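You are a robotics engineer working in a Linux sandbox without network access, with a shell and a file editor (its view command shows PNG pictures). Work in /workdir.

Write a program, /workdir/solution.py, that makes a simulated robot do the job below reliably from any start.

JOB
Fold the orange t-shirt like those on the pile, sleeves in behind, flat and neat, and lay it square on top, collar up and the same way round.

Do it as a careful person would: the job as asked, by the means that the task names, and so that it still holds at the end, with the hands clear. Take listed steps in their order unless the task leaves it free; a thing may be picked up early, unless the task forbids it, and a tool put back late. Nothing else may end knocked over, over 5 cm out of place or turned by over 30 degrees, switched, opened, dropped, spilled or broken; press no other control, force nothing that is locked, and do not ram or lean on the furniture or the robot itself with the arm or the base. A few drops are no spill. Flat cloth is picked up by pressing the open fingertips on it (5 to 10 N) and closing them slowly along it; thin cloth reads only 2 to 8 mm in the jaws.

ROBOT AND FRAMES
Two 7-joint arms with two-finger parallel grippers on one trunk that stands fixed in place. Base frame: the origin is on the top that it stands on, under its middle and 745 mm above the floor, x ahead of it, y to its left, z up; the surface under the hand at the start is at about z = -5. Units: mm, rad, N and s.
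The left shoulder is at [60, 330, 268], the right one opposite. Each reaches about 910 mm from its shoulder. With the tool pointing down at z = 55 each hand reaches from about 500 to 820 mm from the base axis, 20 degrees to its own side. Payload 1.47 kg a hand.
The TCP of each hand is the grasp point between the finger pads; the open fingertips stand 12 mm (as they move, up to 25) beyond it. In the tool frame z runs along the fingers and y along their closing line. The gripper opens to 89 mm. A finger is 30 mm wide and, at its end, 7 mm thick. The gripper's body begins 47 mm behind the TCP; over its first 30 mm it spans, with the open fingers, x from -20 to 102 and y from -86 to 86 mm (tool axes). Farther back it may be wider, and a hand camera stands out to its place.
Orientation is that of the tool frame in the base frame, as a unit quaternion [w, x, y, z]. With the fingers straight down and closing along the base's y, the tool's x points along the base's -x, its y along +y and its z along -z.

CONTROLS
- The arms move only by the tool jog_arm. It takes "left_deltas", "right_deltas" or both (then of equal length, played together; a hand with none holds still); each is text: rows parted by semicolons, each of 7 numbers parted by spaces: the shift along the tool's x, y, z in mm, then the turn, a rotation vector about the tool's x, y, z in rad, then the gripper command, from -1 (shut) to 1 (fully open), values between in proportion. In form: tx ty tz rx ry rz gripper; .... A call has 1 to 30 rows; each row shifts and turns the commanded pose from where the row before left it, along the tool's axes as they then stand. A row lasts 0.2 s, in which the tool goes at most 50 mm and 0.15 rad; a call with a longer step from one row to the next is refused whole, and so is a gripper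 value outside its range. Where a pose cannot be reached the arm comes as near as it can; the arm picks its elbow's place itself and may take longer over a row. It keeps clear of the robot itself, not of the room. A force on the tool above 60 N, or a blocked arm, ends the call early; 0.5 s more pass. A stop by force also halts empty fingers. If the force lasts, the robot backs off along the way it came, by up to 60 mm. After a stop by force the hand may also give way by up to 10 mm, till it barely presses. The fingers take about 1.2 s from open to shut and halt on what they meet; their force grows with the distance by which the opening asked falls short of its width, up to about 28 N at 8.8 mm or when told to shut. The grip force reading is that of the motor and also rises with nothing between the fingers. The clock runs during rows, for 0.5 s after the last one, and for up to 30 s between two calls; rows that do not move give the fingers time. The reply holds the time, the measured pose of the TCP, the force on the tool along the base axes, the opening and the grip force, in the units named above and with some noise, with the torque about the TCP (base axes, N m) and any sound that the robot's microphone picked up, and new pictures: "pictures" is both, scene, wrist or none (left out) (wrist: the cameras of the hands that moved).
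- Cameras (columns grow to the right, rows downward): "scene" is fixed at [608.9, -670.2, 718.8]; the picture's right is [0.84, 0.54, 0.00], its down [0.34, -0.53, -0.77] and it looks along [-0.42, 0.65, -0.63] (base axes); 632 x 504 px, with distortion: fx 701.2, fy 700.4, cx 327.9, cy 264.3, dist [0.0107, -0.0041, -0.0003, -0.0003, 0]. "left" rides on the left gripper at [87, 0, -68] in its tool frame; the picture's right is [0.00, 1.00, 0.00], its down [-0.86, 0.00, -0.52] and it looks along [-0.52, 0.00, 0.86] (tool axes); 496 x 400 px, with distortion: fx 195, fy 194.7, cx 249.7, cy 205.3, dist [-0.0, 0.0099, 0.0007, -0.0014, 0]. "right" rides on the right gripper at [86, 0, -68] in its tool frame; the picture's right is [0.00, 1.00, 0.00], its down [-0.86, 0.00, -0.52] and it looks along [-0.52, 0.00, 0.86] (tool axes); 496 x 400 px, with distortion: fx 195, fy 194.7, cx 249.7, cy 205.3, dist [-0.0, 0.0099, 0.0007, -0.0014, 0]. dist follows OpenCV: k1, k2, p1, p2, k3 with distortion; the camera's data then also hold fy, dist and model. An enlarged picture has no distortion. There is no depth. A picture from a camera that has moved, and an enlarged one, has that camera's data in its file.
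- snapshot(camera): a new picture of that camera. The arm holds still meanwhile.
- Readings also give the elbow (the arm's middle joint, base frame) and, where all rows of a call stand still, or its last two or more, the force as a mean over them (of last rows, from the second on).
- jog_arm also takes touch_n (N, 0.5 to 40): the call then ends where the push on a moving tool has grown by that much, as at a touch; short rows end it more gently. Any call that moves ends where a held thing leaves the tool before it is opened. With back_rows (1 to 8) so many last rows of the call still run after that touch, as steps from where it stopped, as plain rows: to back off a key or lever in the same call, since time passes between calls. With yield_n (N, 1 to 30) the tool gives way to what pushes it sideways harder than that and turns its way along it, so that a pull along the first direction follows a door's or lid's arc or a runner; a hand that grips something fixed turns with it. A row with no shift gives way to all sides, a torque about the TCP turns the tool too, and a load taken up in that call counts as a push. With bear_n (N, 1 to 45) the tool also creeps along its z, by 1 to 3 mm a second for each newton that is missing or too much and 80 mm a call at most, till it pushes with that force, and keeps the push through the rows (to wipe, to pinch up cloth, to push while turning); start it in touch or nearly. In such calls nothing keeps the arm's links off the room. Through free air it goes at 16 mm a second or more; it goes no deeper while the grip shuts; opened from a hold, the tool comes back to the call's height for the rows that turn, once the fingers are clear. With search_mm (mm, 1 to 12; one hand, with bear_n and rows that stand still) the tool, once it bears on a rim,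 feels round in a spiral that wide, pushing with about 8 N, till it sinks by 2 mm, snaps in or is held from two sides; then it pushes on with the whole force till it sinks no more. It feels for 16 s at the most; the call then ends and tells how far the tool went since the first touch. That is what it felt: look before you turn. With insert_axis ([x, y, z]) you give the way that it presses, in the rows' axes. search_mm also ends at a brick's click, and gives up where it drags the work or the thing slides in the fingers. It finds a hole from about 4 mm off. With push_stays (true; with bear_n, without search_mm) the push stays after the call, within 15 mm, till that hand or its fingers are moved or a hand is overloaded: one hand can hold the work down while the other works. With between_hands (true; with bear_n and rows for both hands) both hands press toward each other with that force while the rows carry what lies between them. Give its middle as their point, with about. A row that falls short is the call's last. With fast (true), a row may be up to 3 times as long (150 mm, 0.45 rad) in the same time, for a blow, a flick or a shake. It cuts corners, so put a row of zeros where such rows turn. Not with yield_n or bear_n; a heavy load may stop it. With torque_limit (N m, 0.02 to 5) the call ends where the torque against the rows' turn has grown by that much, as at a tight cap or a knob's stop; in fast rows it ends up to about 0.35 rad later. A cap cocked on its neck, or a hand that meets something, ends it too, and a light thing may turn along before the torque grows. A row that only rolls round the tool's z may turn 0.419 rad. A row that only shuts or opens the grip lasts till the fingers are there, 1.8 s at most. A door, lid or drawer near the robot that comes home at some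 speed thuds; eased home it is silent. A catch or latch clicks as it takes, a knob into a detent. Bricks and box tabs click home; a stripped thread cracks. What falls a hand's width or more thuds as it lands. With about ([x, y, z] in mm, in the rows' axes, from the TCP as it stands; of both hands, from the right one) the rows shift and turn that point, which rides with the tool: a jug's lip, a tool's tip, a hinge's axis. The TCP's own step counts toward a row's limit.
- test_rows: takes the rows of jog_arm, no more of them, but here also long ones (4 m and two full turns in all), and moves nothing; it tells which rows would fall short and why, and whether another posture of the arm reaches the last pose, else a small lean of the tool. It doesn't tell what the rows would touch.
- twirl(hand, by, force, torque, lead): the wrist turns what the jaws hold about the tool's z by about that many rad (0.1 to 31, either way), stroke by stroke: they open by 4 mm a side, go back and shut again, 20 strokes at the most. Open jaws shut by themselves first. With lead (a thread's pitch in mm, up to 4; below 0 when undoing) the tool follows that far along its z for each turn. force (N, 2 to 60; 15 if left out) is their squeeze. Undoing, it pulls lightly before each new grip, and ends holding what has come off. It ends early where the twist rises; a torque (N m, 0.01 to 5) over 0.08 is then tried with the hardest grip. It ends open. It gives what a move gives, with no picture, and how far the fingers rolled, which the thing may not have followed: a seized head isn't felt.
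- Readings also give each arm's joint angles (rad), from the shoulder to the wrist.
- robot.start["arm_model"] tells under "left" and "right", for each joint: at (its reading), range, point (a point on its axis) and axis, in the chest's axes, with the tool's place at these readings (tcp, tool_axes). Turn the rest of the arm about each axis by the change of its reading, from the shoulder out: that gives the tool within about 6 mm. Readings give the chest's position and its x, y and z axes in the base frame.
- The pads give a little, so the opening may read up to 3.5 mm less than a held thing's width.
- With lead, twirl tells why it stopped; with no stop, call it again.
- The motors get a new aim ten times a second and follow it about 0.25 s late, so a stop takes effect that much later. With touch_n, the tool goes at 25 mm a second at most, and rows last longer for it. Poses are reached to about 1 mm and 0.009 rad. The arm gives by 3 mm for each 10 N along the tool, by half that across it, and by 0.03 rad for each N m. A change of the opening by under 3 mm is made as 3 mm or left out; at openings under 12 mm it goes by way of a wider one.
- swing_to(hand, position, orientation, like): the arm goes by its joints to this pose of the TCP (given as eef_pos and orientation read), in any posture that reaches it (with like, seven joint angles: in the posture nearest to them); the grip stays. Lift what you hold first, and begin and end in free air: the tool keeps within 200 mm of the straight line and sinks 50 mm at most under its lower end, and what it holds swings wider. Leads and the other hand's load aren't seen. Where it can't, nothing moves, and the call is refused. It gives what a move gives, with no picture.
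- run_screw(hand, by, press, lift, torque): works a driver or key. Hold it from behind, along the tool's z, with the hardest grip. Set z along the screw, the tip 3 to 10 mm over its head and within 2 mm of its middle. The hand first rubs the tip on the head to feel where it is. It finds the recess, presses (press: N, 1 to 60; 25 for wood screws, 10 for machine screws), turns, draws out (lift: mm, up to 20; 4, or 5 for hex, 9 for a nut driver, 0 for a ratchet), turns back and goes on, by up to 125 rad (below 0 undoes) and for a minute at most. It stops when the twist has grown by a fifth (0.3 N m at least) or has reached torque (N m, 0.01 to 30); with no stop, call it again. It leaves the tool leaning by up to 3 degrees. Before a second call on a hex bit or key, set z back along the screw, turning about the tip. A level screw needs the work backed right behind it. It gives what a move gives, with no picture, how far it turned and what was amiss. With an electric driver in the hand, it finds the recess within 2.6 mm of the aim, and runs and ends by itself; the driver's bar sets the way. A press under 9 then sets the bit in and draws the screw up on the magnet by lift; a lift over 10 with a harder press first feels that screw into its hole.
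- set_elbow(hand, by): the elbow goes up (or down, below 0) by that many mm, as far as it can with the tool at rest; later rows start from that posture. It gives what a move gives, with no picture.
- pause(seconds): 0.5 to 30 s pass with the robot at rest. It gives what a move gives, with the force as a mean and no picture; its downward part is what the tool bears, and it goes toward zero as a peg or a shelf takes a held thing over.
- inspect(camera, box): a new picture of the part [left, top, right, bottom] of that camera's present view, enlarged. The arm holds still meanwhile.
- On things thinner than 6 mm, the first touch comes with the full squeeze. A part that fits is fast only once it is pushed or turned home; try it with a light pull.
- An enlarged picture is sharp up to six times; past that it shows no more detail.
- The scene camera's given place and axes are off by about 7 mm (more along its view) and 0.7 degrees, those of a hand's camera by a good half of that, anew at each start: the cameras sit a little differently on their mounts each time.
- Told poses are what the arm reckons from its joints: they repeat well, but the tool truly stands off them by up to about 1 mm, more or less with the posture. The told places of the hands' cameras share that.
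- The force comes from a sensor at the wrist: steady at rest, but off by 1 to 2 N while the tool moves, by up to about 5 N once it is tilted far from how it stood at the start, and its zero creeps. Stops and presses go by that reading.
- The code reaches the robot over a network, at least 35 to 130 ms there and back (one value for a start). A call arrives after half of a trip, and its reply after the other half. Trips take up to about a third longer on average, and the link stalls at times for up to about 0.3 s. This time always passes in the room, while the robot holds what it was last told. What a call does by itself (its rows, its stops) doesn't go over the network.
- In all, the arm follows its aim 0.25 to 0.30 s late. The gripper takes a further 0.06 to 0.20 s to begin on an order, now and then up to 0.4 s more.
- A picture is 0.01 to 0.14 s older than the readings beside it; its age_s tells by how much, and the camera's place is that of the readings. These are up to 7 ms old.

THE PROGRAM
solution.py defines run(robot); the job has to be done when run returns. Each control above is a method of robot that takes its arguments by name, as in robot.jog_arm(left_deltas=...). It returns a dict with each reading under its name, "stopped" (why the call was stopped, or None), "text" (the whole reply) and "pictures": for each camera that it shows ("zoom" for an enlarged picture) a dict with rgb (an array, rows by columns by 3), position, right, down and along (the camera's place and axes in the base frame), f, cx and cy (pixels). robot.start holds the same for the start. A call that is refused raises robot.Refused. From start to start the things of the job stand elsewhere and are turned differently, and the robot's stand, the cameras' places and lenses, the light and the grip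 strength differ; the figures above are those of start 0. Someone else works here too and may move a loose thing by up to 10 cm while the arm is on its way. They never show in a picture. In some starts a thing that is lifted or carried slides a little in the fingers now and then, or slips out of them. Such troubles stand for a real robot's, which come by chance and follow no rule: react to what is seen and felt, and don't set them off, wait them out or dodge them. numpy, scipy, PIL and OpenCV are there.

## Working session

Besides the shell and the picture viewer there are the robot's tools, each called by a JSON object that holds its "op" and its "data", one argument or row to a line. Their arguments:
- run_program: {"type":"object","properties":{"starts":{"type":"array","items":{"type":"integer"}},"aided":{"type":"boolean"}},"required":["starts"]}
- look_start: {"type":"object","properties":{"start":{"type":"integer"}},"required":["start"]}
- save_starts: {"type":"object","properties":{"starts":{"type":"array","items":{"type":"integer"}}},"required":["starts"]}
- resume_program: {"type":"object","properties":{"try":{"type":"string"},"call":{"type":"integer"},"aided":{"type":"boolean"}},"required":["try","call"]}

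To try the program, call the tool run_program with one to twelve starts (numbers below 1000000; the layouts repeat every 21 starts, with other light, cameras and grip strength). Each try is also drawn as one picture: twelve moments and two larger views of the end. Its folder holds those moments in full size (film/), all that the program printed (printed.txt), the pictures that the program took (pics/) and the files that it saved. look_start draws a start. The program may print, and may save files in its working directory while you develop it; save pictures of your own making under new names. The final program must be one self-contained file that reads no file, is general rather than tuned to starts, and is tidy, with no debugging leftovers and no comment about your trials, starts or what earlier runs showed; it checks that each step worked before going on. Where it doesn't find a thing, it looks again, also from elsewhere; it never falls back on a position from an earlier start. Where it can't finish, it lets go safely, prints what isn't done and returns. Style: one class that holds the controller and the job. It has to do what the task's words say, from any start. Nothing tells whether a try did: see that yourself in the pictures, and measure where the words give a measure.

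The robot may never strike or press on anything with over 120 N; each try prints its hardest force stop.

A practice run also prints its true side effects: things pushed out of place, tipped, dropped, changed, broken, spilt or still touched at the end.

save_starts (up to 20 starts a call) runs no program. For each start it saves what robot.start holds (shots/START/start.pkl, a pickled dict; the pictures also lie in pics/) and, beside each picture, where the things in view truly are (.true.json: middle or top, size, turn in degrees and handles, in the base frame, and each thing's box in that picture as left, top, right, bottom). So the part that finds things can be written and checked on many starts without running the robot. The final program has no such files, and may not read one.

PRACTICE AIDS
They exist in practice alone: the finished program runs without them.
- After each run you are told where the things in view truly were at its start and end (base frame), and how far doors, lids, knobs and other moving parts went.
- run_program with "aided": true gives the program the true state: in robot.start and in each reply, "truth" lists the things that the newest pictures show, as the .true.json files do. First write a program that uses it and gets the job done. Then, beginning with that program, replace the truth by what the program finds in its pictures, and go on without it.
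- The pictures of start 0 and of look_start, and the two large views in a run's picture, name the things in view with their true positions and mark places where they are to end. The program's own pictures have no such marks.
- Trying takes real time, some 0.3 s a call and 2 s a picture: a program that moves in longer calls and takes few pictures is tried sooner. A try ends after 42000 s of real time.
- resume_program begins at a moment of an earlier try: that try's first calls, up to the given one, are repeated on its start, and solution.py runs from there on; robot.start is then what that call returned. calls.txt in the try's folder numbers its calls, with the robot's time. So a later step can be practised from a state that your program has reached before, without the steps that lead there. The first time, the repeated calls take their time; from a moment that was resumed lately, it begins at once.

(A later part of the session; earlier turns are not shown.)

View /workdir/dev/m.png

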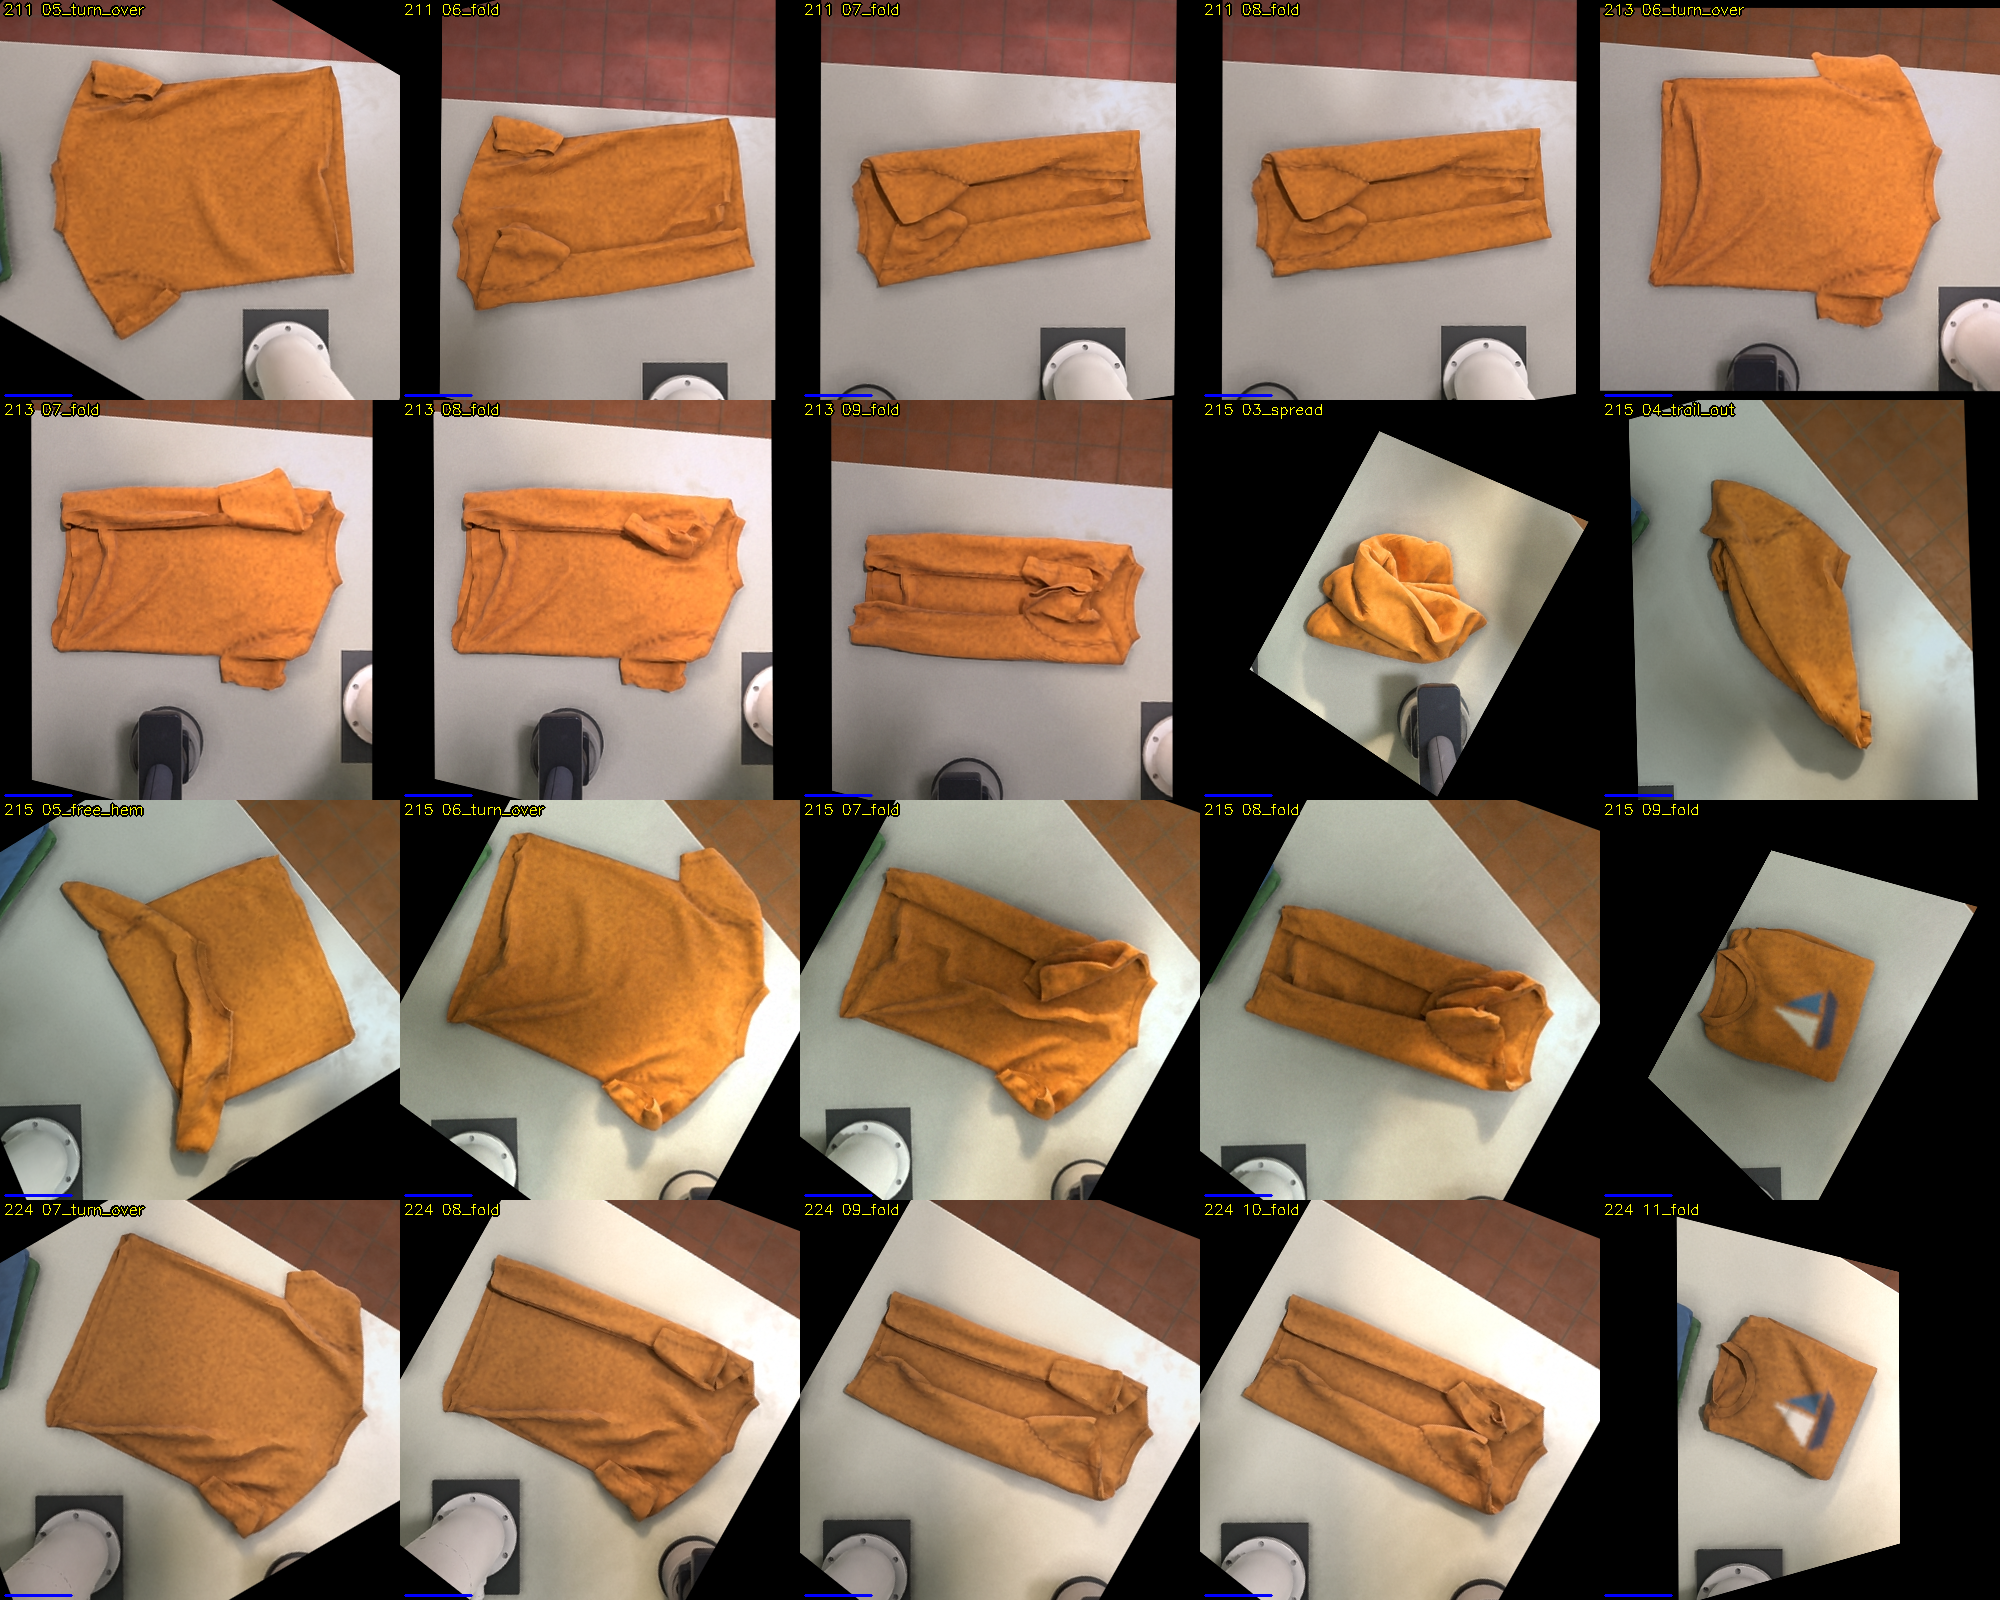

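```bash
cd /workdir && awk '/^#16 /,/^#66 /' runs/069_start215/log.txt | grep -v "TIGHT" | cut -c1-215 | sed 's/swing<swing<approach</sw /; s/ \[[0-9]*s / [/' 
```

```text
#16 [t=None] LOOK 01_see_pile z=-1.6 own=[[163, 69, 0], [165, 3, 0], [167, -39, 4], [153, 151, 0]] neck=[121, -46, 0] open=0.24 top=72.0
#16 [t=None] SITE folding_site cost=225 [429.1  304.21   4.27] 110s
#16 [t=None] SLIDE [474.34 324.86   2.53] to [514.4  416.48   2.53]
#16 [t=None] HOLD room=24 cost=0 0:[392.0, 208.0] yaw=1.0 tilt=0.38,0.38 j3=0.0
#17 [t=74.9]   move<settle<approach<reach_for<reach_for  432 250 494 o=60.1 F=-0 0 -0 q=0.2 -0.2 0.1 1.4 0.0 1.9 1.3 | 551 -330 470 o=88.9 F=-0 -0 -0 q=2.5 -0.3 -2.3 1.1 -0.2 1.9 1.4
#18 [t=77.8]   sw reach_for<reach_for  387 200 122 o=60.1 F=-0 0 -0 q=0.5 -0.2 0.0 2.6 -0.5 0.8 1.9 | 551 -330 470 o=88.9 F=-0 -0 -0 q=2.5 -0.3 -2.3 1.1 -0.2 1.9 1.4
#19 [t=82.2]   move<slide_pile<slide_pile<make_room  426 291 122 o=60.1 F=0 0 -0 q=0.3 -0.2 -0.1 2.7 -0.6 0.7 1.7 | 551 -330 470 o=88.9 F=-0 -0 -0 q=2.5 -0.3 -2.3 1.1 -0.2 1.9 1.4
#20 [t=85.0]   sw look<look  471 341 494 o=60.1 F=0 0 -0 q=0.1 -0.1 -0.1 1.3 -0.0 1.9 1.0 | 551 -330 470 o=88.9 F=-0 -0 -0 q=2.5 -0.3 -2.3 1.1 -0.2 1.9 1.4
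#20 [t=85.0] POSTURE off by 0.13 wanted [-0.  -0.1  0.   1.3  0.   1.9  1. ]
#21 [t=86.2]   move<settle<approach<look<look  471 342 494 o=88.9 F=-0 0 0 q=0.1 -0.1 -0.1 1.3 -0.0 1.9 1.0 | 551 -330 470 o=88.9 F=-0 -0 -0 q=2.5 -0.3 -2.3 1.1 -0.2 1.9 1.4
#22 [t=None] LOOK 02_see_pile z=-1.6 own=[[163, 69, 0], [165, 3, 0], [167, -39, 4], [153, 151, 0]] neck=[121, -46, 0] open=0.24 top=72.0
#22 [t=None] SLID [4.412e+01 9.081e+01 3.000e-02] []
#22 [t=None] SITE folding_site cost=192 [430.18 308.07   4.3 ] 99s
#23 [t=107.2]   sw look<look  152 -11 492 o=88.9 F=-0 0 -0 q=1.3 -0.1 0.2 1.3 -0.2 2.1 2.4 | 550 -330 470 o=88.9 F=-0 -0 -0 q=2.5 -0.3 -2.3 1.1 -0.2 1.9 1.4
#23 [t=107.2] POSTURE off by 0.17 wanted [ 1.5 -0.1  0.   1.3 -0.2  2.1  2.4]
#24 [t=None] LOOK 03_spread z=-1.6 own=[[163, 69, 0], [165, 3, 0], [167, -39, 4], [153, 151, 0]] neck=[121, -46, 0] open=0.24 top=72.0
#24 [t=None] SITE staging_site cost=78 [385.47 -96.78   1.96] 87s
#24 [t=None] SITE trail_out cost=5 [630.   150.     3.53] 7s
#24 [t=None] HOLD room=21 cost=1 1:[141.0, 172.0] yaw=-1.3 tilt=0.06,0.06 j3=0.0
#25 [t=129.6]   move<settle<approach<reach_for<reach_for  153 -11 492 o=88.9 F=-0 -0 -0 q=1.3 -0.1 0.2 1.3 -0.2 2.1 2.4 | 551 -330 470 o=28.1 F=-0 -0 -0 q=2.5 -0.3 -2.3 1.1 -0.2 1.9 1.4
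#26 [t=132.6]   sw reach_for<reach_for  274 313 584 o=88.9 F=-0 0 -0 q=0.1 -0.4 -0.0 1.3 0.0 2.3 1.6 | 551 -330 470 o=28.1 F=-0 -0 -0 q=2.5 -0.3 -2.3 1.1 -0.2 1.9 1.4
#27 [t=135.4]   sw reach_for<reach_for  274 313 584 o=88.9 F=-0 0 -0 q=0.1 -0.4 -0.0 1.3 0.0 2.3 1.6 | 551 -330 469 o=28.1 F=-0 0 -0 q=0.7 0.3 -1.0 1.1 0.3 1.9 1.1
#28 [t=137.9]   sw reach_for<reach_for  274 313 584 o=88.9 F=-0 0 -0 q=0.1 -0.4 -0.0 1.3 0.0 2.3 1.6 | 141 170 124 o=28.1 F=-0 0 -0 q=1.4 0.2 -0.0 2.1 0.0 0.8 2.7
#29 [t=139.3]   move<take_hold<trail_out<free_hem  274 313 584 o=88.9 F=-0 0 -0 q=0.1 -0.4 -0.0 1.3 0.0 2.3 1.6 | 142 171 28 o=28.1 F=-0 -1 4 q=1.4 0.4 -0.0 2.2 0.0 0.5 2.6
#30 [t=147.3]   move<take_hold<trail_out<free_hem  274 313 584 o=88.9 F=-0 0 -0 q=0.1 -0.4 -0.0 1.3 0.0 2.3 1.6 | 142 171 29 o=5.1 F=1 0 7 q=1.4 0.4 -0.0 2.2 0.0 0.5 2.6
#31 [t=153.9]   move<trail_out<free_hem  274 313 584 o=88.9 F=-0 0 -0 q=0.1 -0.4 -0.0 1.3 0.0 2.3 1.6 | 468 96 522 o=3.9 F=-0 -1 -1 q=0.8 0.2 -0.0 1.0 0.0 1.5 -0.8
#32 [t=160.3]   move<trail_out<free_hem  274 313 584 o=88.9 F=-0 0 -0 q=0.1 -0.4 0.0 1.3 0.0 2.3 1.6 | 216 -26 137 o=32.0 F=0 -0 -0 q=1.0 -0.3 0.1 2.7 0.1 0.8 -0.8
#33 [t=163.3]   sw look<look  274 313 584 o=88.9 F=-0 0 -0 q=0.1 -0.4 0.0 1.3 0.0 2.3 1.6 | 418 -14 493 o=32.0 F=-0 -0 -0 q=0.8 0.1 -0.1 1.2 0.1 1.8 -0.9
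#33 [t=163.3] POSTURE off by 0.12 wanted [ 0.7  0.1  0.   1.2  0.1  1.8 -0.9]
#34 [t=164.9]   move<settle<approach<look<look  274 313 584 o=88.9 F=-0 0 -0 q=0.1 -0.4 0.0 1.3 0.0 2.3 1.6 | 418 -14 493 o=88.9 F=-0 -0 -1 q=0.8 0.1 -0.1 1.2 0.1 1.8 -0.9
#35 [t=None] LOOK 04_trail_out z=-1.6 own=[[434, 46, 1], [454, 159, 0], [592, 172, 0], [243, -22, 11]] neck=[427, 6, 1] open=0.37 top=47.0
#35 [t=None] HOLD room=20 cost=1 1:[205.0, -33.0] yaw=0.5 tilt=0.00,0.00 j3=0.0 0:[588.0, 182.0] yaw=0.5 tilt=0.00,0.00 j3=0.0
#36 [t=166.9]   move<settle<approach<reach_for<reach_for  274 313 584 o=28.5 F=-0 0 -0 q=0.1 -0.4 0.0 1.3 0.0 2.3 1.6 | 418 -14 493 o=28.5 F=-0 -0 -0 q=0.8 0.1 -0.1 1.2 0.1 1.8 -0.9
#37 [t=169.8]   sw reach_for<reach_for  587 182 123 o=28.5 F=-0 0 -0 q=0.3 0.4 0.0 1.9 -0.0 0.9 0.8 | 418 -14 493 o=28.5 F=0 0 -0 q=0.8 0.1 -0.1 1.2 0.1 1.8 -0.9
#38 [t=172.2]   sw reach_for<reach_for  588 182 124 o=28.5 F=-0 0 0 q=0.3 0.4 0.0 1.9 -0.0 0.9 0.8 | 204 -33 123 o=28.5 F=-0 0 -0 q=1.1 -0.3 0.0 2.7 0.0 0.8 0.6
#39 [t=174.6]   move<take_hold<free_hem  588 182 27 o=28.5 F=-0 -0 1 q=0.3 0.5 0.0 1.9 -0.0 0.7 0.8 | 205 -32 28 o=28.5 F=-1 -0 5 q=1.1 -0.0 0.1 2.8 0.0 0.4 0.6
#40 [t=182.4]   move<take_hold<free_hem  589 181 26 o=3.9 F=-0 -1 6 q=0.3 0.5 0.0 1.9 -0.0 0.7 0.8 | 205 -32 28 o=3.9 F=-2 1 7 q=1.1 -0.0 0.1 2.7 0.0 0.4 0.6
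#41 [t=189.8]   move<free_hem  486 215 58 o=3.9 F=-0 -0 -0 q=0.2 0.2 0.0 2.3 -0.0 0.6 0.6 | 96 54 58 o=3.5 F=0 0 -0 q=1.0 0.1 0.4 2.5 -0.0 0.6 1.1
#42 [t=192.6]   move<free_hem  465 270 138 o=40.2 F=-0 0 -0 q=0.2 -0.1 -0.0 2.4 -0.0 0.8 0.5 | 73 111 137 o=39.8 F=-0 0 -0 q=1.1 0.0 0.4 2.3 -0.0 0.8 1.2
#43 [t=195.7]   sw look<look  428 174 529 o=40.2 F=-1 -0 -0 q=0.3 -0.0 0.1 1.2 0.0 2.0 0.5 | 73 111 137 o=39.8 F=0 0 -1 q=1.1 0.0 0.4 2.3 -0.0 0.8 1.2
#43 [t=195.7] POSTURE off by 0.12 wanted [ 0.4 -0.   0.   1.2  0.   2.   0.5]
#44 [t=197.4]   sw look<look  429 174 529 o=40.2 F=-1 -0 -0 q=0.3 -0.0 0.1 1.2 0.0 2.0 0.5 | 238 44 492 o=39.8 F=0 -0 -1 q=1.2 -0.3 0.0 1.7 -0.2 1.6 0.7
#45 [t=199.0]   move<settle<approach<look<look  429 174 529 o=40.2 F=-1 -0 -0 q=0.3 -0.0 0.1 1.2 0.0 2.0 0.5 | 238 45 492 o=88.5 F=0 -0 -1 q=1.2 -0.3 0.0 1.7 -0.2 1.6 0.7
#46 [t=None] LOOK 05_free_hem z=-1.6 own=[[230, -146, 7], [506, -43, 3], [472, 261, 0], [70, 76, 17]] neck=[322, 62, 7] open=0.68 top=29.0
#46 [t=None] SITE folding_site cost=204 [426.78 310.52   4.29] 57s
#46 [t=None] HOLD room=0 cost=49 1:[248.0, -146.0] yaw=0.4 tilt=0.07,0.40 j3=-0.7 0:[494.0, -42.0] yaw=0.5 tilt=0.08,0.09 j3=0.1
#47 [t=229.4]   move<settle<approach<reach_for<reach_for  429 174 529 o=30.0 F=-0 -0 -0 q=0.3 -0.0 0.1 1.2 0.0 2.0 0.5 | 238 45 492 o=30.4 F=0 -0 -0 q=1.2 -0.3 0.0 1.7 -0.2 1.6 0.7
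#48 [t=232.7]   sw reach_for<reach_for  429 174 529 o=30.0 F=-1 -0 -0 q=0.3 -0.0 0.1 1.2 0.0 2.0 0.5 | 246 -146 124 o=30.0 F=0 0 -1 q=1.4 -0.8 -0.7 2.9 -0.6 1.0 0.9
#49 [t=235.4]   sw reach_for<reach_for  493 -43 123 o=30.0 F=-1 -0 -0 q=0.6 0.5 0.1 1.7 -0.2 1.0 1.3 | 246 -146 124 o=30.0 F=0 -0 -1 q=1.4 -0.8 -0.7 2.9 -0.6 1.0 0.9
#50 [t=236.8]   move<take_hold<turn_over  494 -45 27 o=30.4 F=-1 -0 0 q=0.6 0.6 0.1 1.8 -0.2 0.8 1.4 | 247 -146 28 o=30.4 F=-1 0 5 q=1.5 -0.3 -0.9 3.0 -0.8 0.4 0.9
#51 [t=244.8]   move<take_hold<turn_over  494 -44 27 o=2.3 F=-2 2 8 q=0.6 0.6 0.1 1.8 -0.2 0.8 1.4 | 246 -145 27 o=2.3 F=0 -0 6 q=1.5 -0.3 -0.9 3.0 -0.8 0.4 0.9
#52 [t=250.0]   move<turn_over  334 -193 545 o=2.3 F=-1 -0 -1 q=0.8 0.2 0.4 1.1 -0.2 1.4 0.8 | 97 -94 551 o=2.3 F=0 -0 -1 q=1.6 -0.5 -0.0 1.5 -0.1 2.1 1.9
#53 [t=252.0]   move<turn_over  335 -192 551 o=2.3 F=-0 0 -1 q=0.8 0.2 0.4 1.1 -0.2 1.4 0.8 | 99 -95 553 o=2.3 F=0 -0 -1 q=1.6 -0.5 -0.0 1.5 -0.1 2.1 1.9
#54 [t=258.3]   move<turn_over  544 249 137 o=26.5 F=-0 0 0 q=0.0 0.2 0.1 2.1 0.1 0.9 -0.2 | 300 352 135 o=26.5 F=0 -1 -1 q=1.3 0.9 -0.2 0.9 0.1 1.1 1.6
#55 [t=261.1]   sw look<look  544 247 444 o=26.5 F=-1 -0 -0 q=0.1 0.1 0.1 1.2 -0.0 1.8 -0.1 | 300 353 138 o=26.5 F=0 -0 -1 q=1.3 0.9 -0.2 0.9 0.1 1.1 1.6
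#56 [t=263.4]   sw look<look  544 247 444 o=26.5 F=-1 -0 -0 q=0.1 0.1 0.1 1.2 -0.0 1.8 -0.1 | 231 -202 584 o=26.5 F=-0 0 -1 q=0.6 -0.5 0.0 1.3 0.0 2.2 1.6
#57 [t=266.6]   sw look<look  286 78 493 o=26.5 F=-0 -0 0 q=1.0 -0.2 0.1 1.5 -0.3 2.0 2.0 | 232 -201 584 o=26.5 F=0 0 -1 q=0.6 -0.4 0.0 1.3 0.0 2.2 1.6
#58 [t=268.4]   move<settle<approach<look<look  286 78 493 o=88.9 F=-1 -0 0 q=1.0 -0.2 0.1 1.5 -0.3 2.0 2.0 | 232 -201 584 o=26.5 F=0 0 -1 q=0.6 -0.4 0.0 1.3 0.0 2.2 1.6
#59 [t=None] LOOK 06_turn_over z=-1.6 own=[[289, 357, 12], [555, 249, 4], [518, -71, -36], [150, 57, 35]] neck=[278, -90, 4] open=0.94 top=36.0
#59 [t=None] LIES 0 True miss=18 sur=12 up=False [436.14 308.53   4.35]
#59 [t=None] HOLD room=9 cost=11 0:[557.0, 250.0] yaw=1.2 tilt=0.03,0.54 j3=-0.3 1:[538.0, -11.0] yaw=1.2 tilt=0.01,0.54 j3=0.1
#60 [t=270.7]   move<settle<approach<reach_for<reach_for  286 78 493 o=29.6 F=-1 -0 -0 q=1.0 -0.2 0.1 1.5 -0.3 2.0 2.0 | 232 -201 584 o=26.5 F=0 0 -1 q=0.6 -0.4 0.0 1.3 0.0 2.2 1.6
#61 [t=273.8]   sw reach_for<reach_for  558 250 124 o=29.6 F=-1 0 -0 q=0.5 0.3 -0.3 2.0 0.1 0.9 1.2 | 233 -201 584 o=26.5 F=0 -0 -1 q=0.6 -0.4 0.0 1.3 0.0 2.2 1.6
#62 [t=277.1]   sw reach_for<reach_for  558 250 124 o=29.6 F=-1 -0 0 q=0.5 0.3 -0.3 2.1 0.1 0.9 1.2 | 538 -10 124 o=26.5 F=0 0 -1 q=0.5 0.5 0.1 1.7 -0.1 1.0 -0.6
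#63 [t=278.5]   move<take_hold<fold_once  559 250 27 o=29.6 F=-1 -0 2 q=0.4 0.5 -0.3 2.1 0.3 0.6 1.2 | 539 -12 26 o=30.4 F=0 0 0 q=0.5 0.6 0.1 1.8 -0.1 0.8 -0.6
#64 [t=281.1]   move<take_hold<fold_once  545 255 26 o=2.3 F=1 -1 6 q=0.4 0.4 -0.3 2.2 0.3 0.6 1.2 | 526 -5 26 o=2.3 F=2 -0 6 q=0.5 0.6 0.1 1.8 -0.1 0.7 -0.6
#65 [t=285.9]   move<fold_once  467 283 131 o=24.6 F=-0 -0 0 q=0.0 -0.2 0.2 2.8 1.0 0.2 0.5 | 312 75 130 o=24.2 F=1 -0 -1 q=1.1 0.2 0.1 2.2 -0.7 0.9 0.4
#66 [t=288.9]   sw look<look  468 283 131 o=24.6 F=-0 -0 -0 q=0.0 -0.2 0.2 2.8 1.0 0.2 0.5 | 274 -312 584 o=24.2 F=1 0 -1 q=0.1 -0.4 -0.0 1.3 0.0 2.3 -0.2
```

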